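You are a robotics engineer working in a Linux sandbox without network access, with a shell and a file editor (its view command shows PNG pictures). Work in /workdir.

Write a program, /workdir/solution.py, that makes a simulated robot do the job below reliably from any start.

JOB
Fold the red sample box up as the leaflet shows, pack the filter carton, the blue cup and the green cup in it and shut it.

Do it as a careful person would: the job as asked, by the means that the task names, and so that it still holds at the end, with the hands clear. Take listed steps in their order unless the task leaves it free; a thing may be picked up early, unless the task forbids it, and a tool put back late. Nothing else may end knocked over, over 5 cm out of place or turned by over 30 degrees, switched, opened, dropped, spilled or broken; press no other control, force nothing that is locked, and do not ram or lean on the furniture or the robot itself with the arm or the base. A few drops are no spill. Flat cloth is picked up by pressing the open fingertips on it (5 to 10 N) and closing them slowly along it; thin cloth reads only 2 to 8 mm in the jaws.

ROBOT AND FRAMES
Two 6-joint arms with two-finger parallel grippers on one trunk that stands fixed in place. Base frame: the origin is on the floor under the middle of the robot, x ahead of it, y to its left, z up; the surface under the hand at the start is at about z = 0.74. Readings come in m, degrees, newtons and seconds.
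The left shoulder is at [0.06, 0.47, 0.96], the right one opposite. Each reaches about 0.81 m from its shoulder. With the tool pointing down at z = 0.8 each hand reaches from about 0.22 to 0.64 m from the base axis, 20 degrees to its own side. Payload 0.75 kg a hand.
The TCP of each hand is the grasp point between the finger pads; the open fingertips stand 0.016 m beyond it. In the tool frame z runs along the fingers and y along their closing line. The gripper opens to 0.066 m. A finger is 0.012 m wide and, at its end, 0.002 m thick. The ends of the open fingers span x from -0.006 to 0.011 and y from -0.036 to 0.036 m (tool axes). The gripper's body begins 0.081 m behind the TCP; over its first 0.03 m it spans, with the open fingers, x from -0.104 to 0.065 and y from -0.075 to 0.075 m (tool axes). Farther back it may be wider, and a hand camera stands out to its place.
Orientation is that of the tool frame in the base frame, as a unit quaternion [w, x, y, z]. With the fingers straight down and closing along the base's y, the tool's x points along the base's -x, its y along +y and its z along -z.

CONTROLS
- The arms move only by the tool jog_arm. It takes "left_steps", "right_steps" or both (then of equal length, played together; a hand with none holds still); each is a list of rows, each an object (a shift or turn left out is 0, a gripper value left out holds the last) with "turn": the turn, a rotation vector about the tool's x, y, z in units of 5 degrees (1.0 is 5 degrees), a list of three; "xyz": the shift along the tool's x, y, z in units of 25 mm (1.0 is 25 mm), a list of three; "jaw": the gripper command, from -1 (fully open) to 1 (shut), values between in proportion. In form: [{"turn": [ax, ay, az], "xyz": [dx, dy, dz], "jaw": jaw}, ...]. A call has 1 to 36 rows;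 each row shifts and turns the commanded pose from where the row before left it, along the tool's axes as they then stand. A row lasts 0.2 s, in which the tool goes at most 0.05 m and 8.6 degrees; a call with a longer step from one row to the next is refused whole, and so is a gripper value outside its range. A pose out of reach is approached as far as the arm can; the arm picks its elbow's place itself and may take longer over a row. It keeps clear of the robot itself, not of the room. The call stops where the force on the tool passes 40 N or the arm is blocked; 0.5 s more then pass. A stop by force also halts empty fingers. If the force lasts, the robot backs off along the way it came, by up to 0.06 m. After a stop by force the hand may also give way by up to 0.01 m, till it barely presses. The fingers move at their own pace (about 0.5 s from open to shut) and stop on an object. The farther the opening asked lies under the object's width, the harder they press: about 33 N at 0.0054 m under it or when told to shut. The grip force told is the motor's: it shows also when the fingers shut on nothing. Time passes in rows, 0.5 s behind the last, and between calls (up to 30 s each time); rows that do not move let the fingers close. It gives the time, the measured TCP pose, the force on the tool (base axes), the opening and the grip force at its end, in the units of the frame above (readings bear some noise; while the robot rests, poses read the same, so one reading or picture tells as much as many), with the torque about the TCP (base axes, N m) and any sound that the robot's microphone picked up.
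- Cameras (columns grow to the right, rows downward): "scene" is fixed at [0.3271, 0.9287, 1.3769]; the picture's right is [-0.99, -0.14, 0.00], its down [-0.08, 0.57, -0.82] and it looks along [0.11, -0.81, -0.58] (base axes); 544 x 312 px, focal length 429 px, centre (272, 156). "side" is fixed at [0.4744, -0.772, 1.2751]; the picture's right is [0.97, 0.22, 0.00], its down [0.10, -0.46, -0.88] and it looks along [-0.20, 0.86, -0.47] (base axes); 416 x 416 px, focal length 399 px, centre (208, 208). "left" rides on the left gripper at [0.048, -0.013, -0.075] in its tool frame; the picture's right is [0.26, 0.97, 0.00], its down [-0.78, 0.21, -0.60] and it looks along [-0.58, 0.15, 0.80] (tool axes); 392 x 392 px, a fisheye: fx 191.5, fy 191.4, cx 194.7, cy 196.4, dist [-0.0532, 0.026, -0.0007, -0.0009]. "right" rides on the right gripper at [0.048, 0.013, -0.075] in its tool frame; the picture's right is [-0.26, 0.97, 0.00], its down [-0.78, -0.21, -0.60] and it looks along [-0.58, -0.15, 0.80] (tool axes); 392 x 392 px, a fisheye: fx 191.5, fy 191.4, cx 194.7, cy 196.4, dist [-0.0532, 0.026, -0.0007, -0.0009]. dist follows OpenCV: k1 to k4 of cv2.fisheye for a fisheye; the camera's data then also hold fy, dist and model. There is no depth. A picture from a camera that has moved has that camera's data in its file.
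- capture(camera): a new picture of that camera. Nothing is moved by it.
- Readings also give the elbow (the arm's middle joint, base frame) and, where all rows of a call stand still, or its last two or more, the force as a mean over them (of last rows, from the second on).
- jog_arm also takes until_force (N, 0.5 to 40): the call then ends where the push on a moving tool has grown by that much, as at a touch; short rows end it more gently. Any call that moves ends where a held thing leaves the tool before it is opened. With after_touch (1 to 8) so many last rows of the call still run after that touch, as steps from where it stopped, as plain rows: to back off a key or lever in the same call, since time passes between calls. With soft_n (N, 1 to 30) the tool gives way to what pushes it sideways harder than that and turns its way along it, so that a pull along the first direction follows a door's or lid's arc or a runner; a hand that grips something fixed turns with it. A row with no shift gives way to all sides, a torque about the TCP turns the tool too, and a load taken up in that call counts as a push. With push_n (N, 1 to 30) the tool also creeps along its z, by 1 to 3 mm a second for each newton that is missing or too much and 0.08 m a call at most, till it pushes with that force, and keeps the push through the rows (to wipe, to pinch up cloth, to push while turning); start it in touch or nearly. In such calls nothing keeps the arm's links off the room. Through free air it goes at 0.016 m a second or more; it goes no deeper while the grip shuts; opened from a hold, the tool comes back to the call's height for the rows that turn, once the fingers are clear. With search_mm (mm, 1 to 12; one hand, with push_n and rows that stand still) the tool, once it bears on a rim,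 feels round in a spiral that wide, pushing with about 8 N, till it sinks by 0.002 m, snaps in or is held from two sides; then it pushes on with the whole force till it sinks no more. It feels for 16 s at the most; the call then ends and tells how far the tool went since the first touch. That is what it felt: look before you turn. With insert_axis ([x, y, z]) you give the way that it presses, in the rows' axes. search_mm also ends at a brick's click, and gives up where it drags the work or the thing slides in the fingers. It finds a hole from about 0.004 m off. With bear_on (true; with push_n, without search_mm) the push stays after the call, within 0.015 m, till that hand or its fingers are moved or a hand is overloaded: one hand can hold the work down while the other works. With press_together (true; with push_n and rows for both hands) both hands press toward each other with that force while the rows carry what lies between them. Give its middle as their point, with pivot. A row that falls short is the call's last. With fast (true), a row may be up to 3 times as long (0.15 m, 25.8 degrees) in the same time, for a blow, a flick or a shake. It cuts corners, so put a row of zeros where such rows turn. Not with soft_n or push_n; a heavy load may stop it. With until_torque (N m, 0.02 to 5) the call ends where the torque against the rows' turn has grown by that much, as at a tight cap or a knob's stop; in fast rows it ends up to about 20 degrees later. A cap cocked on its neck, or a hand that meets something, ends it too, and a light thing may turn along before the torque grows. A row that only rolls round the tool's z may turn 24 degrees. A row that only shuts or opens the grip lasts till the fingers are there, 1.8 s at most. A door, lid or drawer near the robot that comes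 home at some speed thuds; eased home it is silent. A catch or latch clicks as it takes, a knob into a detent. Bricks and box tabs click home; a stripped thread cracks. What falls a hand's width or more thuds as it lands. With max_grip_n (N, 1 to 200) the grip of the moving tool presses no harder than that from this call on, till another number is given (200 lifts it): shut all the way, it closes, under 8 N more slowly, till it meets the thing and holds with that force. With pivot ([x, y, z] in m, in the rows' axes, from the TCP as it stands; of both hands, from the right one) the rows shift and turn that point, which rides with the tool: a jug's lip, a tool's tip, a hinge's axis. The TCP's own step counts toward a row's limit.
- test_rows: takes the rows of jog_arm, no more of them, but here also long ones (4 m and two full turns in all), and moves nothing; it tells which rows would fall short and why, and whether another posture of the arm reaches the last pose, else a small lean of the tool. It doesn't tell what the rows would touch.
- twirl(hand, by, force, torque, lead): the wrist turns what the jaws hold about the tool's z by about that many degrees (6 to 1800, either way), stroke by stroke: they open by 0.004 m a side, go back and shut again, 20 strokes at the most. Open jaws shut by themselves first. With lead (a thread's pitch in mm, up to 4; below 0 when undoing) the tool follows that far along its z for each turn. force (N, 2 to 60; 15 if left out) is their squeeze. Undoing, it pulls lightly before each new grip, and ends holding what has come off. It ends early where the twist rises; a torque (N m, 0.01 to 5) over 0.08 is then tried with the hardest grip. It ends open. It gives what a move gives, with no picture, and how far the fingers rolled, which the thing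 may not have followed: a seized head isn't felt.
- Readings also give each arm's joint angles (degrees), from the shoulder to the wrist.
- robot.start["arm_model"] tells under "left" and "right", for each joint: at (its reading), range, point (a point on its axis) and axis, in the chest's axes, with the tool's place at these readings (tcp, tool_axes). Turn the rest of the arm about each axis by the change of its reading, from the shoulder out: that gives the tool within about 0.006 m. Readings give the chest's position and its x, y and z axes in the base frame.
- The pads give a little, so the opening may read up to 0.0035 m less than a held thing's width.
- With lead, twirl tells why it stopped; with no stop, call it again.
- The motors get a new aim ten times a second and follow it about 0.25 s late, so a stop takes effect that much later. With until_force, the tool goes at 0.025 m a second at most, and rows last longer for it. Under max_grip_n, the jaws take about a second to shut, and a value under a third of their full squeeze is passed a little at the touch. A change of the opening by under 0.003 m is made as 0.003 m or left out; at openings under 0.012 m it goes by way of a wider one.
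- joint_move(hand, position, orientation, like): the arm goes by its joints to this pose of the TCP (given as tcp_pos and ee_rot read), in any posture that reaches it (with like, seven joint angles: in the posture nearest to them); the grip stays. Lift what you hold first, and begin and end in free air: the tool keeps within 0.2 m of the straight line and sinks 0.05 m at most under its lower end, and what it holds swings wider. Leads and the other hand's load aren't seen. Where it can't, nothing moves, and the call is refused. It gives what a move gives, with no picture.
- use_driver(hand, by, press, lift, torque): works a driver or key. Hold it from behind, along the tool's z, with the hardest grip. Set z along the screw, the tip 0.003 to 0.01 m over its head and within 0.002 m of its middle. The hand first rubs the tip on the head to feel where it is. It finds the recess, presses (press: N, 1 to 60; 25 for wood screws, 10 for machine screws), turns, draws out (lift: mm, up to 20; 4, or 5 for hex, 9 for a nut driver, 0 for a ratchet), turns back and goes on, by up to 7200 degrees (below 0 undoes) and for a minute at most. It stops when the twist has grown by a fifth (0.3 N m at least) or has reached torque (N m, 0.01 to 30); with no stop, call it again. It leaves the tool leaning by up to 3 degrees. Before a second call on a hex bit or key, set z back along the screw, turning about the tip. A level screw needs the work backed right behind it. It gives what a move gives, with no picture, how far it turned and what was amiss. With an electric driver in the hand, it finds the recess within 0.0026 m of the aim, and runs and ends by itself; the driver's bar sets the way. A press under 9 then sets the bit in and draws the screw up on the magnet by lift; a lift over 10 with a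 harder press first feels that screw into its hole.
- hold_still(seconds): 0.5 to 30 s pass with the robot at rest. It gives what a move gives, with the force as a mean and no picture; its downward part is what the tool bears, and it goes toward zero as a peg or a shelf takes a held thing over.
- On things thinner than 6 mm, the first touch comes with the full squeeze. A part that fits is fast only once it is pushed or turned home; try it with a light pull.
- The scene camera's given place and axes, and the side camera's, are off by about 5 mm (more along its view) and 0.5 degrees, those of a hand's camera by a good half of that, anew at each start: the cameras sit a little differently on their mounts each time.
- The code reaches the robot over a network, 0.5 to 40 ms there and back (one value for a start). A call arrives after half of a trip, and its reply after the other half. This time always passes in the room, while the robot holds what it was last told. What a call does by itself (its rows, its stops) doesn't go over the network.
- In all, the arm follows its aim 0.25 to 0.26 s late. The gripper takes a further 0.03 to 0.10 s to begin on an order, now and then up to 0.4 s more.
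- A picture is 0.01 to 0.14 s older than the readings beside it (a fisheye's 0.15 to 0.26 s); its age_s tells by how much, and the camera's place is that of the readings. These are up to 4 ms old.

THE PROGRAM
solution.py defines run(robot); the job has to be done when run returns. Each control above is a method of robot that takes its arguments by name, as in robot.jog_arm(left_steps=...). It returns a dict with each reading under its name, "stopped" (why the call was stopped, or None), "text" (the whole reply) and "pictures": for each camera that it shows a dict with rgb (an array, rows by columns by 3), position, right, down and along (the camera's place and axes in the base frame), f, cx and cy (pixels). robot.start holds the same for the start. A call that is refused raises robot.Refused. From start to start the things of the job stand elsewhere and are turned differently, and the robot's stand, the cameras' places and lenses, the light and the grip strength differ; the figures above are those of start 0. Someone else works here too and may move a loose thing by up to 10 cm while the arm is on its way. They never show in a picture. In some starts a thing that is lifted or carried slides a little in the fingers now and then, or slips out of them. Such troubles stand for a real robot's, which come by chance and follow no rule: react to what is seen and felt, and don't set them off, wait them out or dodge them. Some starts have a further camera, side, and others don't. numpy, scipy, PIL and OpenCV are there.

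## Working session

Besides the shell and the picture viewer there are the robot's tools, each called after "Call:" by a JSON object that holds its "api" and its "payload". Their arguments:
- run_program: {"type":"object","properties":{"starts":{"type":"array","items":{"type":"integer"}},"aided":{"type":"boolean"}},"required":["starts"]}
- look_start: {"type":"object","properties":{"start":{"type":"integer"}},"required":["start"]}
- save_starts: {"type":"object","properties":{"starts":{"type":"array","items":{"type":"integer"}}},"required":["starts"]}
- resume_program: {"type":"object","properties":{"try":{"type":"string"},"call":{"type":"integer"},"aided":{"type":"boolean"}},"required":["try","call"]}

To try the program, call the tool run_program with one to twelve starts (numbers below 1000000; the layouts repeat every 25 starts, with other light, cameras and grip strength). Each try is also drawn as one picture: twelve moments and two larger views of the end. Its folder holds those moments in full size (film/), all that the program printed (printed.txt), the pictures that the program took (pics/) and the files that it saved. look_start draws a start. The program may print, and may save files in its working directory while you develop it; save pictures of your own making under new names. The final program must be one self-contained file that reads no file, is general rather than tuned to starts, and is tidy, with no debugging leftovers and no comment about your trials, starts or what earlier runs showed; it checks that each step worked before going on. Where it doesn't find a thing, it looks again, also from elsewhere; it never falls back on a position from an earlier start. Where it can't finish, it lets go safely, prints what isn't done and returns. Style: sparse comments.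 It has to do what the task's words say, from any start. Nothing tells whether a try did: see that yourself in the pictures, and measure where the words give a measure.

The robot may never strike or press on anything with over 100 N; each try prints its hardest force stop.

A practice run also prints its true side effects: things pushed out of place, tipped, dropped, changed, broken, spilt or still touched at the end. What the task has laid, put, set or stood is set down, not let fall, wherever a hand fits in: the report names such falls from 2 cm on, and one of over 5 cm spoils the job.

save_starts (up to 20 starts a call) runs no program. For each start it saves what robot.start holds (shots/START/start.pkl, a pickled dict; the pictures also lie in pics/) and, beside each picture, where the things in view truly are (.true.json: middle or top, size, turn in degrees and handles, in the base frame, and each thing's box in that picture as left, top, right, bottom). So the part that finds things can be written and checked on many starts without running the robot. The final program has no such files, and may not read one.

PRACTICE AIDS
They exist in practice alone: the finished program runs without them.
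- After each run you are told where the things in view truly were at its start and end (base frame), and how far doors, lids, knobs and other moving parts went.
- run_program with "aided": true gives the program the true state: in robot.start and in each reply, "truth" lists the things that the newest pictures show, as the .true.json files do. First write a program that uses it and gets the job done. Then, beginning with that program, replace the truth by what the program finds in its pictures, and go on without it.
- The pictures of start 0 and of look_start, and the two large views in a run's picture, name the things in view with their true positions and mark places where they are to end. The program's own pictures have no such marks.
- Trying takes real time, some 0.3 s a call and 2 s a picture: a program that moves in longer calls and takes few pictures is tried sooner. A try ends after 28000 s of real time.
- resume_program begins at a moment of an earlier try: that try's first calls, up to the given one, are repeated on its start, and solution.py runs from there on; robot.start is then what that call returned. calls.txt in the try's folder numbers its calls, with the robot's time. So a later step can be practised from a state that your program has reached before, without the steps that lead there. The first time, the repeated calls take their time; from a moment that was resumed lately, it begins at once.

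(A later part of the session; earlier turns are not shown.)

```bash
cd /workdir; cat src/a_base.py src/b_box.py src/b_items.py src/d_track.py
```

```text
"""Folds the red sample box, packs it and shuts it. Lengths are in mm, angles in degrees."""
import contextlib
import copy
import functools
import itertools
import re

import cv2
import numpy as np
from scipy.ndimage import binary_opening, distance_transform_edt, label, map_coordinates
from scipy.spatial.transform import Rotation

TABLE = 740.0
SIGN = {'left': 1, 'right': -1}
X, Y, Z = np.eye(3)


class Failed(Exception):
    pass


def vec(*a):
    return np.array(a, float)


def unit(v):
    return v / (np.linalg.norm(v, axis=-1, keepdims=True) + 1e-12)


def rot(v):
    return Rotation.from_rotvec(v, degrees=True).as_matrix()


def rotvec(R):
    return Rotation.from_matrix(R).as_rotvec(degrees=True)


def cos_sin(a):
    return np.cos(np.radians(a)), np.sin(np.radians(a))


def rz(a):
    c, s = cos_sin(a)
    return np.array([[c, -s, 0], [s, c, 0], [0, 0, 1]])


def ry(a):
    c, s = cos_sin(a)
    return np.array([[c, 0, s], [0, 1, 0], [-s, 0, c]])


def tool(azimuth, tilt, roll=0):
    """Fingers lean from straight down by tilt toward azimuth, rolled about their own axis."""
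    return rz(azimuth) @ ry(180 - tilt) @ rz(roll)


# ---------------------------------------------------------------- kinematics

UPPER, FORE, HAND, KINK = 305.94, 300.0, 199.7, 11.31


def shoulder(side):
    return vec(60, 470 * side, 960)


def chain(side, q):
    """Points and axes of the six joints, TCP and tool axes."""
    waist = rz(q[0])
    elbow = shoulder(side) + waist @ ry(q[1] + KINK)[:, 2] * UPPER
    fore = waist @ ry(q[1] + q[2]) @ rz(q[3])
    wrist = elbow + fore[:, 2] * FORE
    R = fore @ ry(q[4]) @ rz(q[5])
    points = np.array([shoulder(side), shoulder(side), elbow, wrist, wrist, wrist])
    axes = np.array([Z, waist[:, 1], waist[:, 1], fore[:, 2], fore[:, 1], R[:, 2]])
    return points, axes, wrist + R[:, 2] * HAND, R


def forward(side, q):
    return chain(side, q)[2:]


def inverse(side, p, R):
    d = p - R[:, 2] * HAND - shoulder(side)
    bend = np.arccos(np.clip((d @ d - UPPER ** 2 - FORE ** 2) / (2 * UPPER * FORE), -1, 1))
    lean = np.arctan2(np.hypot(d[0], d[1]), d[2]) - np.arctan2(FORE * np.sin(bend), UPPER + FORE * np.cos(bend))
    waist, lean, bend = np.degrees([np.arctan2(d[1], d[0]), lean, bend])
    M = (rz(waist) @ ry(lean + bend)).T @ R
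    w = np.degrees([np.arctan2(M[1, 2], M[0, 2]), np.arccos(np.clip(M[2, 2], -1, 1)), np.arctan2(M[2, 1], -M[2, 0])])
    return np.r_[waist, lean - KINK, bend + KINK, w]


def jacobian(side, q, point=np.zeros(3)):
    """Shift of a point of the tool (mm) and its turn (degrees) for each degree of the joints."""
    points, axes, p, R = chain(side, q)
    return np.r_[np.radians(np.cross(axes, p + R @ point - points).T), axes.T]


# ---------------------------------------------------------------- pictures

class Camera:
    def __init__(self, picture):
        self.rgb = picture['rgb']
        self.p = np.array(picture['position']) * 1000
        u, _, v = np.linalg.svd(np.array([picture[k] for k in ('right', 'down', 'along')]).T)
        self.R = u @ v
        self.f = vec(picture['f'], picture.get('fy', picture['f']))
        self.c = vec(picture['cx'], picture['cy'])
        self.dist = picture['dist'] if picture.get('model') == 'fisheye' else None

    def bend(self, a):
        return a * (1 + sum(k * a ** (2 * i + 2) for i, k in enumerate(self.dist)))

    def project(self, points, move=None):
        """Pixels of the points; move is a further shift and turn of the camera."""
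        p, R = (self.p, self.R) if move is None else (self.p + move[:3], rot(move[3:]) @ self.R)
        c = (points - p) @ R
        if self.dist is None:
            return self.c + self.f * c[..., :2] / np.maximum(c[..., 2:], 1e-3)
        r = np.linalg.norm(c[..., :2], axis=-1, keepdims=True) + 1e-9
        return self.c + self.f * c[..., :2] / r * self.bend(np.minimum(np.arctan2(r, c[..., 2:]), 1.5))

    def rays(self, pixels):
        m = (pixels - self.c) / self.f
        if self.dist is None:
            return unit(np.concatenate([m, np.ones_like(m[..., :1])], -1)) @ self.R.T
        a = np.linspace(0, 1.6, 400)
        a = np.interp(np.linalg.norm(m, axis=-1, keepdims=True), self.bend(a), a)
        return np.concatenate([unit(m) * np.sin(a), np.cos(a)], -1) @ self.R.T

    def covers(self, pixels, margin=3):
        h, w = self.rgb.shape[:2]
        inside = (pixels >= margin).all(-1) & (pixels < vec(w, h) - 1 - margin).all(-1)
        return inside if self.dist is None else inside & (np.linalg.norm(pixels - self.c, axis=-1) < 193 - margin)

    def move(self, move):
        self.p, self.R = self.p + move[:3], rot(move[3:]) @ self.R


def sample(image, pixels):
    return map_coordinates(image, [pixels[..., 1], pixels[..., 0]], order=1, mode='nearest')


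def along(corners, spacing, closed=False):
    """Evenly spread points of a polyline, with its direction at each."""
    corners = np.array(corners, float)
    points, ways = [], []
    for a, b in zip(corners, np.roll(corners, -1, 0) if closed else corners[1:]):
        n = int(round(np.linalg.norm(b - a) / spacing))
        points += [a + (b - a) * (i + 0.5) / n for i in range(n)]
        ways += [unit(b - a)] * n
    return np.array(points), np.array(ways)


def normals(camera, points, ways, outward, move=None):
    pixels = camera.project(points, move)
    t = unit(camera.project(points + ways, move) - pixels)
    n = np.c_[t[:, 1], -t[:, 0]]
    return pixels, n * np.sign(((camera.project(points + outward, move) - pixels) * n).sum(1, keepdims=True))


def find_drops(image, pixels, n, reach):
    """Where the image falls most steeply along each normal, and by how much."""
    far = np.ceil(np.max(reach, initial=1)) + 1
    s = np.arange(-far, far + 0.01, 0.25)
    profile = sample(image, pixels[:, None] + n[:, None] * s[:, None])
    drop = (profile[:, :-8] - profile[:, 8:]) * (abs(s[4:-4]) <= np.reshape(reach, (-1, 1)))
    return pixels + n * s[4:-4][drop.argmax(1)][:, None], drop.max(1)


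def robust_step(residual, x, scale, prior, rounds=3):
    """Gauss-Newton with outliers played down; prior is the expected size of each unknown."""
    for _ in range(rounds):
        r = residual(x)
        J = np.array([(residual(x + d * 0.01) - r) / 0.01 for d in np.eye(len(x))]).T
        w = 1 / (1 + (r / scale) ** 2) / scale ** 2
        H = J.T @ (J * w[:, None])
        x = x - np.linalg.solve(H + np.diag(1 / prior ** 2), J.T @ (w * r) + x / prior ** 2)
    return x, H


# ---------------------------------------------------------------- the box
# Box frame: origin under the middle of the base, x toward the lid, y to the left.

CARD = 3.0


def mirrored(half):
    return list(half) + [(x, -y) for x, y in half[::-1]]


def make_panels():
    """name: (parent, point of the crease, way from the crease to the free edge, flat outline)"""
    panels = {
        'base': (None, (0, 0), (1, 0), mirrored([(-64.1, 91.2), (64, 91.2)])),
        'front': ('base', (-64.1, 0), (-1, 0), mirrored([(-113.3, 92.7), (-64.1, 92.7)])),
        'top': ('front', (-113.3, 0), (-1, 0), mirrored([(-119.3, 90), (-113.3, 90)])),
        'inner': ('top', (-119.3, 0), (-1, 0), mirrored([(-166.2, 86.5), (-119.3, 89.2)])),
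        'back': ('base', (64, 0), (1, 0), mirrored([(64, 92.7), (113, 92.7)])),
        'lid': ('back', (113, 0), (1, 0), mirrored([(113, 88), (231, 88)])),
        'flap': ('lid', (231, 0), (1, 0), mirrored([(231, 82.6), (272.5, 71.4)]))}
    for s in (1, -1):
        for name, parent, at, way, outline in (
                ('side', 'base', (0, 91.2), (0, 1), [(-60.8, 91.2), (-60.8, 141), (60.8, 141), (60.8, 91.2)]),
                ('front ear', ('side', s), (-60.8, 117), (-1, 0),
                 [(-60.8, 94.5), (-120.7, 94.5), (-120.7, 129), (-100, 139.3), (-60.8, 139.3)]),
                ('back ear', ('side', s), (60.8, 117), (1, 0),
                 [(60.8, 139.3), (97.5, 139.3), (117.8, 129), (117.8, 94.5), (60.8, 94.5)]),
                ('wing', 'lid', (171, 86.7), (0, 1),
                 [(119.5, 86.7), (121.2, 94), (126.2, 102.5), (142.3, 117.6), (164, 128.5), (209.4, 128.5), (224.7, 86.7)])):
            panels[name, s] = parent, at * vec(1, s), way * vec(1, s), np.array(outline)[::s] * (1, s)
    return {k: (parent, np.r_[at, CARD / 2], np.r_[way, 0.0], np.array(outline, float))
            for k, (parent, at, way, outline) in panels.items()}


PANELS = make_panels()
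OUTLINE = np.array(mirrored([
    (-166.2, 32.5), (-169.3, 33.5), (-169.3, 66), (-166.2, 67.3), (-166.2, 86.5), (-120.7, 89.2), (-120.7, 129),
    (-100, 139.3), (-61, 139.3), (-61, 140.9), (61, 140.9), (61, 139.3), (97.5, 139.3), (117.8, 129), (117.8, 94.5),
    (119.5, 87), (121.2, 94), (126.2, 102.5), (142.3, 117.6), (164, 128.5), (209.4, 128.5), (224.2, 88.4),
    (231.4, 88.4), (231.4, 82.6), (272.5, 71.4)]))
RIM, RIM_WAY = along(np.c_[OUTLINE, np.full(len(OUTLINE), CARD)], 5, closed=True)
RIM, RIM_WAY = (a[(abs(abs(RIM[:, 0]) - 119) > 3) | (abs(RIM[:, 1]) > 97)] for a in (RIM, RIM_WAY))
RIM_OUT = np.cross(Z, RIM_WAY)


class Box:
    def __init__(self, x, y, yaw):
        self.pose = vec(x, y, yaw)
        self.angles = dict.fromkeys(PANELS, 0.0)

    @property
    def R(self):
        return rz(self.pose[2])

    def world(self, *point):
        """Base-frame place of a point, or of an array of points, given in the box frame."""
        return np.squeeze(np.array(point, float)) @ self.R.T + vec(*self.pose[:2], TABLE)

    def local(self, points):
        return (points - vec(*self.pose[:2], TABLE)) @ self.R

    def frames(self, angles=None):
        """For each panel the turn and shift that take its flat points into the base frame."""
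        angles = {**self.angles, **(angles or {})}
        frames = {None: (self.R, self.world(0, 0, 0))}
        for name, (parent, at, way, _) in PANELS.items():
            R, t = frames[parent]
            fold = rot(np.cross(way, Z) * angles[name]) if angles[name] else np.eye(3)
            frames[name] = R @ fold, t + R @ (at - fold @ at)
        return frames

    def stacked(self):
        return [np.array(part) for part in zip(*list(self.frames().values())[1:])]

    def point(self, name, reach, slide=0.0, above=0.0, angles=None):
        """A point of a panel: reach from its crease, slide along it, above its inner face."""
        _, at, way, _ = PANELS[name]
        R, t = self.frames(angles)[name]
        return R @ (at + way * reach + abs(np.cross(way, Z)) * slide + Z * above) + t

    def distance(self, points):
        return np.min([block_distance((points - t) @ R, np.r_[outline.min(0), 0], np.r_[outline.max(0), CARD])
                       for R, t, (*_, outline) in zip(*self.stacked(), PANELS.values())], axis=0)


def block_distance(points, low, high):
    d = np.maximum(low - points, points - high)
    return np.linalg.norm(np.maximum(d, 0), axis=-1) + np.minimum(d.max(-1), 0)


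def redness(rgb):
    f = cv2.GaussianBlur(rgb.astype(np.float32), (0, 0), 0.7)
    return (f[..., 0] - f[..., 1]) / (f[..., 0] + f[..., 1] + 30)


def sight_blank(camera, box, search, prior=(30, 10)):
    """The move of the camera that lays the flat blank's outline on its picture, and how firmly it is known."""
    red, light = redness(camera.rgb), camera.rgb.max(2).astype(np.float32)
    points, ways, out = box.world(RIM), RIM_WAY @ box.R.T, RIM_OUT @ box.R.T
    seen = np.where(light > 0.45 * np.median(light[60:250, 100:290]), red, np.nan)
    pixels, n = normals(camera, points[::3], ways[::3], out[::3])
    pairs = camera.p + 100 * camera.rays(np.array([pixels - 4 * n, pixels + 4 * n]))
    steps = np.arange(-search, search + 0.01, min(1.4, search / 5))
    best, move = -1, None
    for turn in np.stack(np.meshgrid(steps, steps, steps[::2]), -1).reshape(-1, 3):
        trial = np.r_[0, 0, 0, camera.R @ turn]
        inner, outer = sample(seen, camera.project(pairs, trial))
        score = np.nansum(np.clip(inner - outer, -0.15, 0.15))
        if score > best:
            best, move = score, trial
    for reach in (10, 7, 5, 3, 2):
        pixels, n = normals(camera, points, ways, out, move)
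        edge, drop = find_drops(red, pixels, n, reach)
        good = (drop > 0.07) & np.isfinite(sample(seen, edge + 3 * n)) & camera.covers(edge)
        if good.sum() < 50:
            return None

        def residual(m):
            return ((camera.project(points[good], m) - edge[good]) * n[good]).sum(1)
        move, firmness = robust_step(residual, move, reach / 4, np.repeat(prior, 3))
    return (move, firmness) if (np.abs(residual(move)) < 0.7).sum() >= 50 else None


# ---------------------------------------------------------------- the things to pack

SIZES = {'filter carton': (75, 36, 30), 'blue cup': (42, 42, 32), 'green cup': (52, 52, 29)}
LIFT = 9.0
COMPASS = np.array(cos_sin(np.arange(0, 360, 15)))


class Item:
    def __init__(self, name):
        self.name, self.size, self.pose, self.error = name, vec(*SIZES[name]), None, np.inf
        self.round = self.size[0] == self.size[1]
        if self.round:
            self.shape = np.vstack([np.c_[COMPASS.T / 2, np.full(24, z)] for z in (0, 0.5)]) * self.size
        else:
            self.shape = np.array(list(itertools.product((-0.5, 0, 0.5), (-0.5, 0.5), (0, 1)))) * self.size

    @property
    def place(self):
        return vec(*self.pose[:2], TABLE)

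    def distance(self, points):
        if self.pose is None:
            return np.full(points.shape[:-1], np.inf)
        local = (points - self.place) @ rz(self.pose[2])
        if self.round:
            local = np.stack([np.hypot(local[..., 0], local[..., 1]), 0 * local[..., 1], local[..., 2]], -1)
        return block_distance(local, self.size * (-0.5, -0.5, 0), self.size * (0.5, 0.5, 1))

    def patches(self, camera):
        """For each patch of the item's colour, how far it reaches in every direction of the picture."""
        r, g, b = cv2.split(cv2.GaussianBlur(camera.rgb.astype(np.float32), (0, 0), 0.7))
        total = r + g + b + 40
        mask = {'filter carton': (np.minimum(r, 1.15 * g) - b > 0.19 * total) | (np.minimum(r, g) > 245),
                'blue cup': b - np.maximum(r, g) > 0.06 * total,
                'green cup': g - np.maximum(r, b) > 0.055 * total}[self.name]
        mask = cv2.morphologyEx(np.uint8(mask), cv2.MORPH_CLOSE, np.ones((3, 3)))
        contours = cv2.findContours(mask, cv2.RETR_EXTERNAL, cv2.CHAIN_APPROX_SIMPLE)[0]
        return [(c[:, 0] @ COMPASS).max(0) for c in contours if cv2.contourArea(c) > 40]

    def fit(self, camera, reach, height):
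        """The pose in which the item would cover a patch, and its likely error."""
        ray = camera.rays(COMPASS @ reach / 12)
        far = (height + self.shape[:, 2].mean() - camera.p[2]) / min(ray[2], -1e-3)
        x, y, _ = camera.p + far * ray
        if not (180 < x < 720 and -660 < y < 500):
            return np.inf, None
        pixel = far / camera.f[0]

        def residual(pose):
            outline = camera.project(self.shape @ rz(pose[2]).T + vec(x + pose[0], y + pose[1], height))
            return ((outline @ COMPASS).max(0) - reach) * pixel
        pose = min((vec(0, 0, yaw) for yaw in range(-90, 90, 15)), key=lambda pose: abs(residual(pose)).sum())
        for scale in (4, 2, 1):
            pose, _ = robust_step(residual, pose, scale, vec(50, 50, 500))
        share = (abs(residual(pose)) < 1.5 + pixel).mean()
        return (pixel / -ray[2] / share ** 4 if share > 0.6 else np.inf), pose + (x, y, 0)

    def locate(self, cameras, carried=False):
        """Takes the pose from the picture that shows the item best, if any does."""
        fits = [self.fit(camera, reach, TABLE + (LIFT if carried else 1)) for camera in cameras for reach in self.patches(camera)]
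        self.error, pose = min(fits, key=lambda fit: fit[0], default=(np.inf, None))
        if np.isfinite(self.error) and (self.pose is None or self.error < 3 or
                                        np.linalg.norm((pose - self.pose)[:2]) > 8 * self.error):
            self.pose = pose


# ---------------------------------------------------------------- following the box

def panel_sides(outline):
    """Outward normals of a panel's sides, and how far out each lies."""
    out = unit(np.roll(outline, -1, 0) - outline) @ [[0, 1], [-1, 0]]
    out *= np.sign(((outline - outline.mean(0)) * out).sum(1, keepdims=True))
    return out, (out * outline).sum(1)


def panel_edges():
    """Points round each flat panel: its number, their place, direction and outward normal, and which are cut."""
    parts = []
    for number, (_, _, _, outline) in enumerate(PANELS.values()):
        points, ways = along(np.c_[outline, np.full(len(outline), CARD / 2)], 8, closed=True)
        out = np.cross(Z, ways)
        out *= np.sign(((points[:, :2] - outline.mean(0)) * out[:, :2]).sum(1, keepdims=True))
        cut = ~np.any([((points + out)[:, :2] @ n.T < limit).all(1) for n, limit in SIDES], axis=0)
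        parts.append((np.full(len(points), number), points, ways, out, cut))
    return map(np.concatenate, zip(*parts))


def panel_faces():
    """Points spread over the flat panels: their panel's number and their place."""
    points = np.mgrid[-160:272:20, -130:131:20].reshape(2, -1).T
    owner, index = np.nonzero([(points @ out.T < limit).all(1) for out, limit in SIDES])
    return owner, np.c_[points[index], np.full(len(index), CARD / 2)]


def folded(frames, owner, points):
    return np.einsum('nij,nj->ni', frames[0][owner], points) + frames[1][owner]


SIDES = [panel_sides(panel[3]) for panel in PANELS.values()]
OWNER, EDGE, EDGE_WAY, EDGE_OUT, CUT = panel_edges()
FACES, CREASES = panel_faces(), list(PANELS)[1:]


class Sight:
    """A picture, and the edges of the box at which its red should end."""

    def __init__(self, camera):
        self.camera, self.red, light = camera, redness(camera.rgb), camera.rgb.max(2)
        self.vote = np.where(self.red > 0.15, 1.0, -1.0 * (light > 0.6 * np.percentile(light, 70)))
        self.vote *= camera.covers(np.stack(np.indices(light.shape)[::-1], -1))

    def votes(self, points):
        """1 where a point is seen as red, -1 where it is not, 0 where the dark robot may hide it."""
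        pixels = self.camera.project(points)
        return sample(self.vote, pixels) * self.camera.covers(pixels)

    def depth(self, frames, rays):
        nearest = np.full(rays.shape[:-1], np.inf)
        for R, t, (out, limit) in zip(*frames, SIDES):
            origin, way = (self.camera.p - t) @ R, rays @ R
            far = (CARD / 2 - origin[2]) / (way[..., 2] + 1e-9)
            hit = ((origin[:2] + far[..., None] * way[..., :2]) @ out.T < limit).all(-1) & (far > 0)
            nearest = np.where(hit, np.minimum(nearest, far), nearest)
        return nearest

    def edges(self, box):
        """The edge points that show: panel, flat place, pixel, outward normal, pixels for each mm, and if red lies beyond."""
        camera, frames = self.camera, box.stacked()
        R, points = frames[0][OWNER], folded(frames, OWNER, EDGE)
        ways, out = (np.einsum('nij,nj->ni', R, v) for v in (EDGE_WAY, EDGE_OUT))
        far = np.linalg.norm(camera.p - points, axis=1)
        back = (camera.p - points) / far[:, None]
        face = np.sign((back * R[..., 2]).sum(1, keepdims=True)) * CARD / 2
        pixels, n = normals(camera, points + face * R[..., 2], ways, out)
        scale = camera.f[0] / far
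        step = n * np.maximum(2, 3 * scale)[:, None]
        inset = points - 2 * out - camera.p
        own, inside, outside = self.depth(frames, np.array([unit(inset), *camera.rays(np.array([pixels - step, pixels + step]))]))
        shown = (own > np.linalg.norm(inset, axis=1) - 1) & np.isfinite(inside) & camera.covers(pixels, 6)
        shown &= np.isinf(outside) | CUT & ((back * out).sum(1) * scale > 0.15)
        return [a[shown] for a in (OWNER, EDGE + face * Z, pixels, n, scale, np.isfinite(outside))]

    def evidence(self, pixels, n, reach):
        """For each edge point: 1 where red ends within reach, below 0 where it does not, 0 where no red is seen."""
        spots = pixels[..., None, :] + (n * reach[:, None])[:, None] * np.linspace(-1, 1, 7)[:, None]
        red = sample(self.red, spots)
        drop = np.clip((red[..., :2].max(-1) - red[..., 1:].min(-1) - 0.04) / 0.08, 0, 1)
        return (1.6 * drop - 0.6) * (red[..., :2].max(-1) > 0.15)

    def support(self, box, scale):
        """How much red the box covers and how many of its cut edges show inside it; scale is pixels for each mm."""
        outlines = self.camera.project(folded(box.stacked(), OWNER, EDGE))
        cover = np.zeros(self.red.shape, np.uint8)
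        for number in range(len(PANELS)):
            cv2.fillPoly(cover, [np.int32(outlines[OWNER == number].clip(-2000, 2000) * 8)], 1, shift=3)
        _, _, pixels, n, scales, within = self.edges(box)
        cuts = self.evidence(pixels, n, 1.5 + 3.5 * scales) * within * np.minimum(scales, 1)
        return self.vote[cover > 0].sum() / (40 * max(scale, 0.6) ** 2) + cuts.sum()


def search_pose(sights, box, reach):
    """The pose within reach of the present one that lays most of the box on red."""
    points, pose = box.local(folded(box.stacked(), *FACES)), box.pose
    for span in (reach, reach / 4, reach / 16):
        steps = np.linspace(-1, 1, 13)
        shifts = pose[:2] + np.stack(np.meshgrid(steps, steps), -1).reshape(-1, 2) * span[:2]
        yaws = pose[2] + steps * span[2]
        places = np.c_[shifts, np.full(len(shifts), TABLE)][:, None]
        scores = np.array([sum(sight.votes(places + points @ rz(yaw).T).sum(1) for sight in sights) for yaw in yaws])
        turn, shift = np.unravel_index(scores.argmax(), scores.shape)
        pose = np.r_[shifts[shift], yaws[turn]]
    return pose


def scan_angle(sights, box, name, span):
    """Sets a crease to the angle that the pictures support best."""
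    held = box.angles[name]
    step = {'back': 2, 'lid': 2.5, 'front': 4}.get(name, 6)
    scales = [sight.camera.f[0] / np.linalg.norm(box.point(name, 30) - sight.camera.p) for sight in sights]
    scores = {}
    for angle in held + step * np.arange(-int(min(span, held + 12) / step), min(span, 98 - held) / step):
        box.angles[name] = angle
        scores[angle] = sum(s.support(box, scale) for s, scale in zip(sights, scales)) - 0.15 * min(abs(angle - held), 24)
    box.angles[name] = max(scores, key=scores.get, default=held)


def refine(sights, box, unsure, slacks):
    """Fits pose and unsure angles to the edges, the other angles and each camera being a little off as well.

    Returns how many edge points fit and how many do not."""
    pose, angles = box.pose.copy(), vec(*(box.angles[name] for name in CREASES))
    free = np.array([name in unsure for name in CREASES])
    prior = np.r_[8, 8, 3, np.where(free, 5, 1.5),
                  np.ravel([np.repeat((0.6, 0.03) if s.camera.dist is None else (0.8, 0.3), 3) for s in sights])]
    x = np.zeros(len(prior))

    def set_box(shift, turns):
        box.pose, box.angles = pose + shift, dict(zip(PANELS, [0, *angles + turns]))
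        return box.stacked()

    def residual(x):
        frames = set_box(x[:3], x[3:17])
        return np.concatenate([((sight.camera.project(folded(frames, owner, flat), move) - edge) * n).sum(1) / spread
                               for sight, move, (owner, flat, edge, n, spread) in zip(sights, x[17:].reshape(-1, 6), matches)])
    for slack in slacks:
        set_box(x[:3], x[3:17])
        matches, count = [], 0
        for sight in sights:
            owner, flat, pixels, n, scale, _ = sight.edges(box)
            reach = np.minimum(1.5 + slack * scale, 25)
            edge, drop = find_drops(sight.red, pixels, n, reach)
            weight = sight.evidence(pixels, n, reach)
            good = (weight > 0) & (drop > 0.05)
            count += (weight != 0).sum()
            matches.append((owner[good], flat[good], edge[good], n[good], (0.4 + 0.25 * slack * scale)[good]))
        x, _ = robust_step(residual, x, 1, prior, 2)
    fits = (abs(residual(x)) < 2).sum()
    set_box(x[:3], x[3:17] * free)
    return fits, count - fits


def track(sights, box, unsure, span):
    refine(sights, box, unsure, (8, 4))
    for name in unsure:
        scan_angle(sights, box, name, span)
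    return refine(sights, box, unsure, (4, 2, 1.5))


def follow(sights, box, unsure, span, guesses):
    """The box as the pictures show it, whether it has stayed or was moved; None if nothing fits.

    The unsure creases are sought within span of their angles, starting from each of the guesses."""
    best, found = -np.inf, None
    for angles in guesses:
        stayed = copy.deepcopy(box)
        stayed.angles.update(angles)
        moved = copy.deepcopy(stayed)
        moved.pose = search_pose(sights, stayed, vec(130, 130, 45))
        for trial, bonus in ((stayed, 8), (moved, 0)):
            fits, misses = track(sights, trial, unsure, span)
            if fits > max(40, 1.2 * misses) and fits - misses / 2 + bonus > best:
                best, found = fits - misses / 2 + bonus, trial
    return found
```

```bash
cd /workdir && ls && cat final.py && python3 final.py /tmp/final_try.py && wc /tmp/final_try.py && awk 'length>120{print FILENAME": "FNR": "length}' /tmp/final_try.py
```

```text
L
P
Q
R
S
__pycache__
ed.py
final.py
go
log.txt
mk
mk.py
off.py
old
pics
runs
shots
show.py
solution.py
src
start0
t10.py
t11.py
t12.py
t13.py
t14.py
t15.py
t16.py
t17.py
t18.py
t19.py
t20.py
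t21.py
t22.py
t23.py
t24.py
t25.py
t26.py
t27.py
t28.py
t29.py
t30.py
t31.py
t32.py
t33.py
t34.py
t35.py
t36.py
t37.py
t38.py
t39.py
t40.py
t41.py
t42.py
t43.py
t44.py
t45.py
t46.py
t47.py
t48.py
t49.py
t50.py
t51.py
t52.py
t53.py
t54.py
t55.py
t56.py
t57.py
t7.py
t8.py
t9.py
tl.py
v
vt.py
x1.py
x10.py
x11.py
x2.py
x3.py
x4.py
x5.py
x6.py
x7.py
x8.py
x9.py
"""builds the final solution.py without the development hooks"""
import glob,re,py_compile,sys
src=''.join(open(f).read() for f in sorted(glob.glob('/workdir/src/[a-y]_*.py')))
src=''.join(l for l in src.splitlines(True) if not re.match(r"\s*(if .*: )?(self\.say|log)\(",l))
assert 'say(' not in src and not re.search(r'(?<![.\w])log\(',src) and 'truth' not in src
out=sys.argv[1] if len(sys.argv)>1 else '/workdir/solution.py'
open(out,'w').write(src); py_compile.compile(out,doraise=True); print(len(src.splitlines()),'lines')
1752 lines
 1752 10458 85404 /tmp/final_try.py
/tmp/final_try.py: 209: 125
/tmp/final_try.py: 363: 130
/tmp/final_try.py: 533: 129
/tmp/final_try.py: 668: 126
/tmp/final_try.py: 679: 130
/tmp/final_try.py: 724: 122
/tmp/final_try.py: 745: 127
/tmp/final_try.py: 960: 125
/tmp/final_try.py: 1004: 128
/tmp/final_try.py: 1021: 126
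/tmp/final_try.py: 1241: 122
/tmp/final_try.py: 1242: 126
/tmp/final_try.py: 1243: 123
/tmp/final_try.py: 1258: 134
/tmp/final_try.py: 1342: 128
/tmp/final_try.py: 1406: 128
/tmp/final_try.py: 1427: 135
/tmp/final_try.py: 1559: 122
```

```bash
cd /workdir && sed -n 1,420p /tmp/final_try.py
```

```text
"""Folds the red sample box, packs it and shuts it. Lengths are in mm, angles in degrees."""
import contextlib
import copy
import functools
import itertools
import re

import cv2
import numpy as np
from scipy.ndimage import binary_opening, distance_transform_edt, label, map_coordinates
from scipy.spatial.transform import Rotation

TABLE = 740.0
SIGN = {'left': 1, 'right': -1}
X, Y, Z = np.eye(3)


class Failed(Exception):
    pass


def vec(*a):
    return np.array(a, float)


def unit(v):
    return v / (np.linalg.norm(v, axis=-1, keepdims=True) + 1e-12)


def rot(v):
    return Rotation.from_rotvec(v, degrees=True).as_matrix()


def rotvec(R):
    return Rotation.from_matrix(R).as_rotvec(degrees=True)


def cos_sin(a):
    return np.cos(np.radians(a)), np.sin(np.radians(a))


def rz(a):
    c, s = cos_sin(a)
    return np.array([[c, -s, 0], [s, c, 0], [0, 0, 1]])


def ry(a):
    c, s = cos_sin(a)
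    return np.array([[c, 0, s], [0, 1, 0], [-s, 0, c]])


def tool(azimuth, tilt, roll=0):
    """Fingers lean from straight down by tilt toward azimuth, rolled about their own axis."""
    return rz(azimuth) @ ry(180 - tilt) @ rz(roll)


# ---------------------------------------------------------------- kinematics

UPPER, FORE, HAND, KINK = 305.94, 300.0, 199.7, 11.31


def shoulder(side):
    return vec(60, 470 * side, 960)


def chain(side, q):
    """Points and axes of the six joints, TCP and tool axes."""
    waist = rz(q[0])
    elbow = shoulder(side) + waist @ ry(q[1] + KINK)[:, 2] * UPPER
    fore = waist @ ry(q[1] + q[2]) @ rz(q[3])
    wrist = elbow + fore[:, 2] * FORE
    R = fore @ ry(q[4]) @ rz(q[5])
    points = np.array([shoulder(side), shoulder(side), elbow, wrist, wrist, wrist])
    axes = np.array([Z, waist[:, 1], waist[:, 1], fore[:, 2], fore[:, 1], R[:, 2]])
    return points, axes, wrist + R[:, 2] * HAND, R


def forward(side, q):
    return chain(side, q)[2:]


def inverse(side, p, R):
    d = p - R[:, 2] * HAND - shoulder(side)
    bend = np.arccos(np.clip((d @ d - UPPER ** 2 - FORE ** 2) / (2 * UPPER * FORE), -1, 1))
    lean = np.arctan2(np.hypot(d[0], d[1]), d[2]) - np.arctan2(FORE * np.sin(bend), UPPER + FORE * np.cos(bend))
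    waist, lean, bend = np.degrees([np.arctan2(d[1], d[0]), lean, bend])
    M = (rz(waist) @ ry(lean + bend)).T @ R
    w = np.degrees([np.arctan2(M[1, 2], M[0, 2]), np.arccos(np.clip(M[2, 2], -1, 1)), np.arctan2(M[2, 1], -M[2, 0])])
    return np.r_[waist, lean - KINK, bend + KINK, w]


def jacobian(side, q, point=np.zeros(3)):
    """Shift of a point of the tool (mm) and its turn (degrees) for each degree of the joints."""
    points, axes, p, R = chain(side, q)
    return np.r_[np.radians(np.cross(axes, p + R @ point - points).T), axes.T]


# ---------------------------------------------------------------- pictures

class Camera:
    def __init__(self, picture):
        self.rgb = picture['rgb']
        self.p = np.array(picture['position']) * 1000
        u, _, v = np.linalg.svd(np.array([picture[k] for k in ('right', 'down', 'along')]).T)
        self.R = u @ v
        self.f = vec(picture['f'], picture.get('fy', picture['f']))
        self.c = vec(picture['cx'], picture['cy'])
        self.dist = picture['dist'] if picture.get('model') == 'fisheye' else None

    def bend(self, a):
        return a * (1 + sum(k * a ** (2 * i + 2) for i, k in enumerate(self.dist)))

    def project(self, points, move=None):
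        """Pixels of the points; move is a further shift and turn of the camera."""
        p, R = (self.p, self.R) if move is None else (self.p + move[:3], rot(move[3:]) @ self.R)
        c = (points - p) @ R
        if self.dist is None:
            return self.c + self.f * c[..., :2] / np.maximum(c[..., 2:], 1e-3)
        r = np.linalg.norm(c[..., :2], axis=-1, keepdims=True) + 1e-9
        return self.c + self.f * c[..., :2] / r * self.bend(np.minimum(np.arctan2(r, c[..., 2:]), 1.5))

    def rays(self, pixels):
        m = (pixels - self.c) / self.f
        if self.dist is None:
            return unit(np.concatenate([m, np.ones_like(m[..., :1])], -1)) @ self.R.T
        a = np.linspace(0, 1.6, 400)
        a = np.interp(np.linalg.norm(m, axis=-1, keepdims=True), self.bend(a), a)
        return np.concatenate([unit(m) * np.sin(a), np.cos(a)], -1) @ self.R.T

    def covers(self, pixels, margin=3):
        h, w = self.rgb.shape[:2]
        inside = (pixels >= margin).all(-1) & (pixels < vec(w, h) - 1 - margin).all(-1)
        return inside if self.dist is None else inside & (np.linalg.norm(pixels - self.c, axis=-1) < 193 - margin)

    def move(self, move):
        self.p, self.R = self.p + move[:3], rot(move[3:]) @ self.R


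def sample(image, pixels):
    return map_coordinates(image, [pixels[..., 1], pixels[..., 0]], order=1, mode='nearest')


def along(corners, spacing, closed=False):
    """Evenly spread points of a polyline, with its direction at each."""
    corners = np.array(corners, float)
    points, ways = [], []
    for a, b in zip(corners, np.roll(corners, -1, 0) if closed else corners[1:]):
        n = int(round(np.linalg.norm(b - a) / spacing))
        points += [a + (b - a) * (i + 0.5) / n for i in range(n)]
        ways += [unit(b - a)] * n
    return np.array(points), np.array(ways)


def normals(camera, points, ways, outward, move=None):
    pixels = camera.project(points, move)
    t = unit(camera.project(points + ways, move) - pixels)
    n = np.c_[t[:, 1], -t[:, 0]]
    return pixels, n * np.sign(((camera.project(points + outward, move) - pixels) * n).sum(1, keepdims=True))


def find_drops(image, pixels, n, reach):
    """Where the image falls most steeply along each normal, and by how much."""
    far = np.ceil(np.max(reach, initial=1)) + 1
    s = np.arange(-far, far + 0.01, 0.25)
    profile = sample(image, pixels[:, None] + n[:, None] * s[:, None])
    drop = (profile[:, :-8] - profile[:, 8:]) * (abs(s[4:-4]) <= np.reshape(reach, (-1, 1)))
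    return pixels + n * s[4:-4][drop.argmax(1)][:, None], drop.max(1)


def robust_step(residual, x, scale, prior, rounds=3):
    """Gauss-Newton with outliers played down; prior is the expected size of each unknown."""
    for _ in range(rounds):
        r = residual(x)
        J = np.array([(residual(x + d * 0.01) - r) / 0.01 for d in np.eye(len(x))]).T
        w = 1 / (1 + (r / scale) ** 2) / scale ** 2
        H = J.T @ (J * w[:, None])
        x = x - np.linalg.solve(H + np.diag(1 / prior ** 2), J.T @ (w * r) + x / prior ** 2)
    return x, H


# ---------------------------------------------------------------- the box
# Box frame: origin under the middle of the base, x toward the lid, y to the left.

CARD = 3.0


def mirrored(half):
    return list(half) + [(x, -y) for x, y in half[::-1]]


def make_panels():
    """name: (parent, point of the crease, way from the crease to the free edge, flat outline)"""
    panels = {
        'base': (None, (0, 0), (1, 0), mirrored([(-64.1, 91.2), (64, 91.2)])),
        'front': ('base', (-64.1, 0), (-1, 0), mirrored([(-113.3, 92.7), (-64.1, 92.7)])),
        'top': ('front', (-113.3, 0), (-1, 0), mirrored([(-119.3, 90), (-113.3, 90)])),
        'inner': ('top', (-119.3, 0), (-1, 0), mirrored([(-166.2, 86.5), (-119.3, 89.2)])),
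        'back': ('base', (64, 0), (1, 0), mirrored([(64, 92.7), (113, 92.7)])),
        'lid': ('back', (113, 0), (1, 0), mirrored([(113, 88), (231, 88)])),
        'flap': ('lid', (231, 0), (1, 0), mirrored([(231, 82.6), (272.5, 71.4)]))}
    for s in (1, -1):
        for name, parent, at, way, outline in (
                ('side', 'base', (0, 91.2), (0, 1), [(-60.8, 91.2), (-60.8, 141), (60.8, 141), (60.8, 91.2)]),
                ('front ear', ('side', s), (-60.8, 117), (-1, 0),
                 [(-60.8, 94.5), (-120.7, 94.5), (-120.7, 129), (-100, 139.3), (-60.8, 139.3)]),
                ('back ear', ('side', s), (60.8, 117), (1, 0),
                 [(60.8, 139.3), (97.5, 139.3), (117.8, 129), (117.8, 94.5), (60.8, 94.5)]),
                ('wing', 'lid', (171, 86.7), (0, 1),
                 [(119.5, 86.7), (121.2, 94), (126.2, 102.5), (142.3, 117.6), (164, 128.5), (209.4, 128.5), (224.7, 86.7)])):
            panels[name, s] = parent, at * vec(1, s), way * vec(1, s), np.array(outline)[::s] * (1, s)
    return {k: (parent, np.r_[at, CARD / 2], np.r_[way, 0.0], np.array(outline, float))
            for k, (parent, at, way, outline) in panels.items()}


PANELS = make_panels()
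OUTLINE = np.array(mirrored([
    (-166.2, 32.5), (-169.3, 33.5), (-169.3, 66), (-166.2, 67.3), (-166.2, 86.5), (-120.7, 89.2), (-120.7, 129),
    (-100, 139.3), (-61, 139.3), (-61, 140.9), (61, 140.9), (61, 139.3), (97.5, 139.3), (117.8, 129), (117.8, 94.5),
    (119.5, 87), (121.2, 94), (126.2, 102.5), (142.3, 117.6), (164, 128.5), (209.4, 128.5), (224.2, 88.4),
    (231.4, 88.4), (231.4, 82.6), (272.5, 71.4)]))
RIM, RIM_WAY = along(np.c_[OUTLINE, np.full(len(OUTLINE), CARD)], 5, closed=True)
RIM, RIM_WAY = (a[(abs(abs(RIM[:, 0]) - 119) > 3) | (abs(RIM[:, 1]) > 97)] for a in (RIM, RIM_WAY))
RIM_OUT = np.cross(Z, RIM_WAY)


class Box:
    def __init__(self, x, y, yaw):
        self.pose = vec(x, y, yaw)
        self.angles = dict.fromkeys(PANELS, 0.0)

    @property
    def R(self):
        return rz(self.pose[2])

    def world(self, *point):
        """Base-frame place of a point, or of an array of points, given in the box frame."""
        return np.squeeze(np.array(point, float)) @ self.R.T + vec(*self.pose[:2], TABLE)

    def local(self, points):
        return (points - vec(*self.pose[:2], TABLE)) @ self.R

    def frames(self, angles=None):
        """For each panel the turn and shift that take its flat points into the base frame."""
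        angles = {**self.angles, **(angles or {})}
        frames = {None: (self.R, self.world(0, 0, 0))}
        for name, (parent, at, way, _) in PANELS.items():
            R, t = frames[parent]
            fold = rot(np.cross(way, Z) * angles[name]) if angles[name] else np.eye(3)
            frames[name] = R @ fold, t + R @ (at - fold @ at)
        return frames

    def stacked(self):
        return [np.array(part) for part in zip(*list(self.frames().values())[1:])]

    def point(self, name, reach, slide=0.0, above=0.0, angles=None):
        """A point of a panel: reach from its crease, slide along it, above its inner face."""
        _, at, way, _ = PANELS[name]
        R, t = self.frames(angles)[name]
        return R @ (at + way * reach + abs(np.cross(way, Z)) * slide + Z * above) + t

    def distance(self, points):
        return np.min([block_distance((points - t) @ R, np.r_[outline.min(0), 0], np.r_[outline.max(0), CARD])
                       for R, t, (*_, outline) in zip(*self.stacked(), PANELS.values())], axis=0)


def block_distance(points, low, high):
    d = np.maximum(low - points, points - high)
    return np.linalg.norm(np.maximum(d, 0), axis=-1) + np.minimum(d.max(-1), 0)


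def redness(rgb):
    f = cv2.GaussianBlur(rgb.astype(np.float32), (0, 0), 0.7)
    return (f[..., 0] - f[..., 1]) / (f[..., 0] + f[..., 1] + 30)


def sight_blank(camera, box, search, prior=(30, 10)):
    """The move of the camera that lays the flat blank's outline on its picture, and how firmly it is known."""
    red, light = redness(camera.rgb), camera.rgb.max(2).astype(np.float32)
    points, ways, out = box.world(RIM), RIM_WAY @ box.R.T, RIM_OUT @ box.R.T
    seen = np.where(light > 0.45 * np.median(light[60:250, 100:290]), red, np.nan)
    pixels, n = normals(camera, points[::3], ways[::3], out[::3])
    pairs = camera.p + 100 * camera.rays(np.array([pixels - 4 * n, pixels + 4 * n]))
    steps = np.arange(-search, search + 0.01, min(1.4, search / 5))
    best, move = -1, None
    for turn in np.stack(np.meshgrid(steps, steps, steps[::2]), -1).reshape(-1, 3):
        trial = np.r_[0, 0, 0, camera.R @ turn]
        inner, outer = sample(seen, camera.project(pairs, trial))
        score = np.nansum(np.clip(inner - outer, -0.15, 0.15))
        if score > best:
            best, move = score, trial
    for reach in (10, 7, 5, 3, 2):
        pixels, n = normals(camera, points, ways, out, move)
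        edge, drop = find_drops(red, pixels, n, reach)
        good = (drop > 0.07) & np.isfinite(sample(seen, edge + 3 * n)) & camera.covers(edge)
        if good.sum() < 50:
            return None

        def residual(m):
            return ((camera.project(points[good], m) - edge[good]) * n[good]).sum(1)
        move, firmness = robust_step(residual, move, reach / 4, np.repeat(prior, 3))
    return (move, firmness) if (np.abs(residual(move)) < 0.7).sum() >= 50 else None


# ---------------------------------------------------------------- the things to pack

SIZES = {'filter carton': (75, 36, 30), 'blue cup': (42, 42, 32), 'green cup': (52, 52, 29)}
LIFT = 9.0
COMPASS = np.array(cos_sin(np.arange(0, 360, 15)))


class Item:
    def __init__(self, name):
        self.name, self.size, self.pose, self.error = name, vec(*SIZES[name]), None, np.inf
        self.round = self.size[0] == self.size[1]
        if self.round:
            self.shape = np.vstack([np.c_[COMPASS.T / 2, np.full(24, z)] for z in (0, 0.5)]) * self.size
        else:
            self.shape = np.array(list(itertools.product((-0.5, 0, 0.5), (-0.5, 0.5), (0, 1)))) * self.size

    @property
    def place(self):
        return vec(*self.pose[:2], TABLE)

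    def distance(self, points):
        if self.pose is None:
            return np.full(points.shape[:-1], np.inf)
        local = (points - self.place) @ rz(self.pose[2])
        if self.round:
            local = np.stack([np.hypot(local[..., 0], local[..., 1]), 0 * local[..., 1], local[..., 2]], -1)
        return block_distance(local, self.size * (-0.5, -0.5, 0), self.size * (0.5, 0.5, 1))

    def patches(self, camera):
        """For each patch of the item's colour, how far it reaches in every direction of the picture."""
        r, g, b = cv2.split(cv2.GaussianBlur(camera.rgb.astype(np.float32), (0, 0), 0.7))
        total = r + g + b + 40
        mask = {'filter carton': (np.minimum(r, 1.15 * g) - b > 0.19 * total) | (np.minimum(r, g) > 245),
                'blue cup': b - np.maximum(r, g) > 0.06 * total,
                'green cup': g - np.maximum(r, b) > 0.055 * total}[self.name]
        mask = cv2.morphologyEx(np.uint8(mask), cv2.MORPH_CLOSE, np.ones((3, 3)))
        contours = cv2.findContours(mask, cv2.RETR_EXTERNAL, cv2.CHAIN_APPROX_SIMPLE)[0]
        return [(c[:, 0] @ COMPASS).max(0) for c in contours if cv2.contourArea(c) > 40]

    def fit(self, camera, reach, height):
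        """The pose in which the item would cover a patch, and its likely error."""
        ray = camera.rays(COMPASS @ reach / 12)
        far = (height + self.shape[:, 2].mean() - camera.p[2]) / min(ray[2], -1e-3)
        x, y, _ = camera.p + far * ray
        if not (180 < x < 720 and -660 < y < 500):
            return np.inf, None
        pixel = far / camera.f[0]

        def residual(pose):
            outline = camera.project(self.shape @ rz(pose[2]).T + vec(x + pose[0], y + pose[1], height))
            return ((outline @ COMPASS).max(0) - reach) * pixel
        pose = min((vec(0, 0, yaw) for yaw in range(-90, 90, 15)), key=lambda pose: abs(residual(pose)).sum())
        for scale in (4, 2, 1):
            pose, _ = robust_step(residual, pose, scale, vec(50, 50, 500))
        share = (abs(residual(pose)) < 1.5 + pixel).mean()
        return (pixel / -ray[2] / share ** 4 if share > 0.6 else np.inf), pose + (x, y, 0)

    def locate(self, cameras, carried=False):
        """Takes the pose from the picture that shows the item best, if any does."""
        fits = [self.fit(camera, reach, TABLE + (LIFT if carried else 1)) for camera in cameras for reach in self.patches(camera)]
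        self.error, pose = min(fits, key=lambda fit: fit[0], default=(np.inf, None))
        if np.isfinite(self.error) and (self.pose is None or self.error < 3 or
                                        np.linalg.norm((pose - self.pose)[:2]) > 8 * self.error):
            self.pose = pose


# ---------------------------------------------------------------- the arms

OPEN = 66.0
DEAD_BAND = vec(0.12, 0.8, 0.43, 0.2, 0.22, 0.15)
SAG = vec(0, 1.0, 0.5, 0, 0, 0)
CLOSE_ENOUGH = vec(0.07, 0.08, 0.1, 0.3, 0.17, 0.5)
GIVE = vec(0.7, 0.2, 0.2, 0.3, 0.05, 0.3)  # degrees for each N m
BLOCKS = np.array([((-22, -78, -95), (22, 78, -70)), ((40, -28, -95), (65, 28, -70)),
                   ((-120, -21, -135), (-35, 21, -90)), ((-35, -35, -230), (35, 35, -95))])
FINGER = np.array([(-68, -27, 7, 30, 28), (-28, -16, 4, 20, 22), (16.2, 0, 0, 10, 2)])  # z, least x and y, most x and y
FINGER_EDGES = (([(-1.2, 33.3, 11.7), (-15.9, 37, -30.3)], (-1, -1, 0)),
                ([(1.9, 33, 14.7), (6.9, 33, 14.7)], (0, -1, 1)),
                ([(9.6, 37, 11.7), (15, 46.3, -13.3)], (1, 0, 0.5)))


def tip(finger=0, gap=OPEN):
    """The end of the finger on the tool's +y or -y side, or (0) the middle between them."""
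    return vec(4.5, finger * (gap / 2 + 1), 16.2)


@functools.lru_cache(None)
def finger_points(finger, gap, spacing):
    """Points on the four edges of a finger, in the tool frame."""
    rings = [[(x, finger * (gap / 2 + y), z) for x in (x0, x1) for y in (y0, y1)] for z, x0, y0, x1, y1 in FINGER[::-1]]
    return np.vstack([rings[0]] + [along(edge, spacing)[0] for edge in zip(*rings)])


@functools.lru_cache(None)
def hull(gap):
    """Points on the outside of the gripper, in the tool frame."""
    points = [*finger_points(1, gap, 10), *finger_points(-1, gap, 10)]
    for low, high in BLOCKS:
        axes = [np.linspace(a, b, 2 + (b - a) // 30) for a, b in zip(low, high)]
        points += list(np.stack(np.meshgrid(*axes), -1).reshape(-1, 3))
    return np.array(points)


def tool_distance(points, gap):
    """How far points, given in the tool frame, lie outside the gripper."""
    x, y, z = points.T
    x0, y0, x1, y1 = (np.interp(z, FINGER[:, 0], limits) for limits in FINGER[:, 1:].T)
    finger = block_distance(np.c_[x, abs(y) - gap / 2, z], np.c_[x0, y0, 0 * z - 68], np.c_[x1, y1, 0 * z + 16.2])
    return np.min([finger, *(block_distance(points, *block) for block in BLOCKS)], axis=0)


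class Way:
    """A pose to pass: the tool's point `at` lies at p. push is a force to exert there, gap the jaws' opening."""

    def __init__(self, p, R, at=(0, 0, 0), push=(0, 0, 0), gap=None):
        self.at, self.R, self.push, self.gap = vec(*at), R, vec(*push), gap
        self.tcp = p - R @ self.at
```

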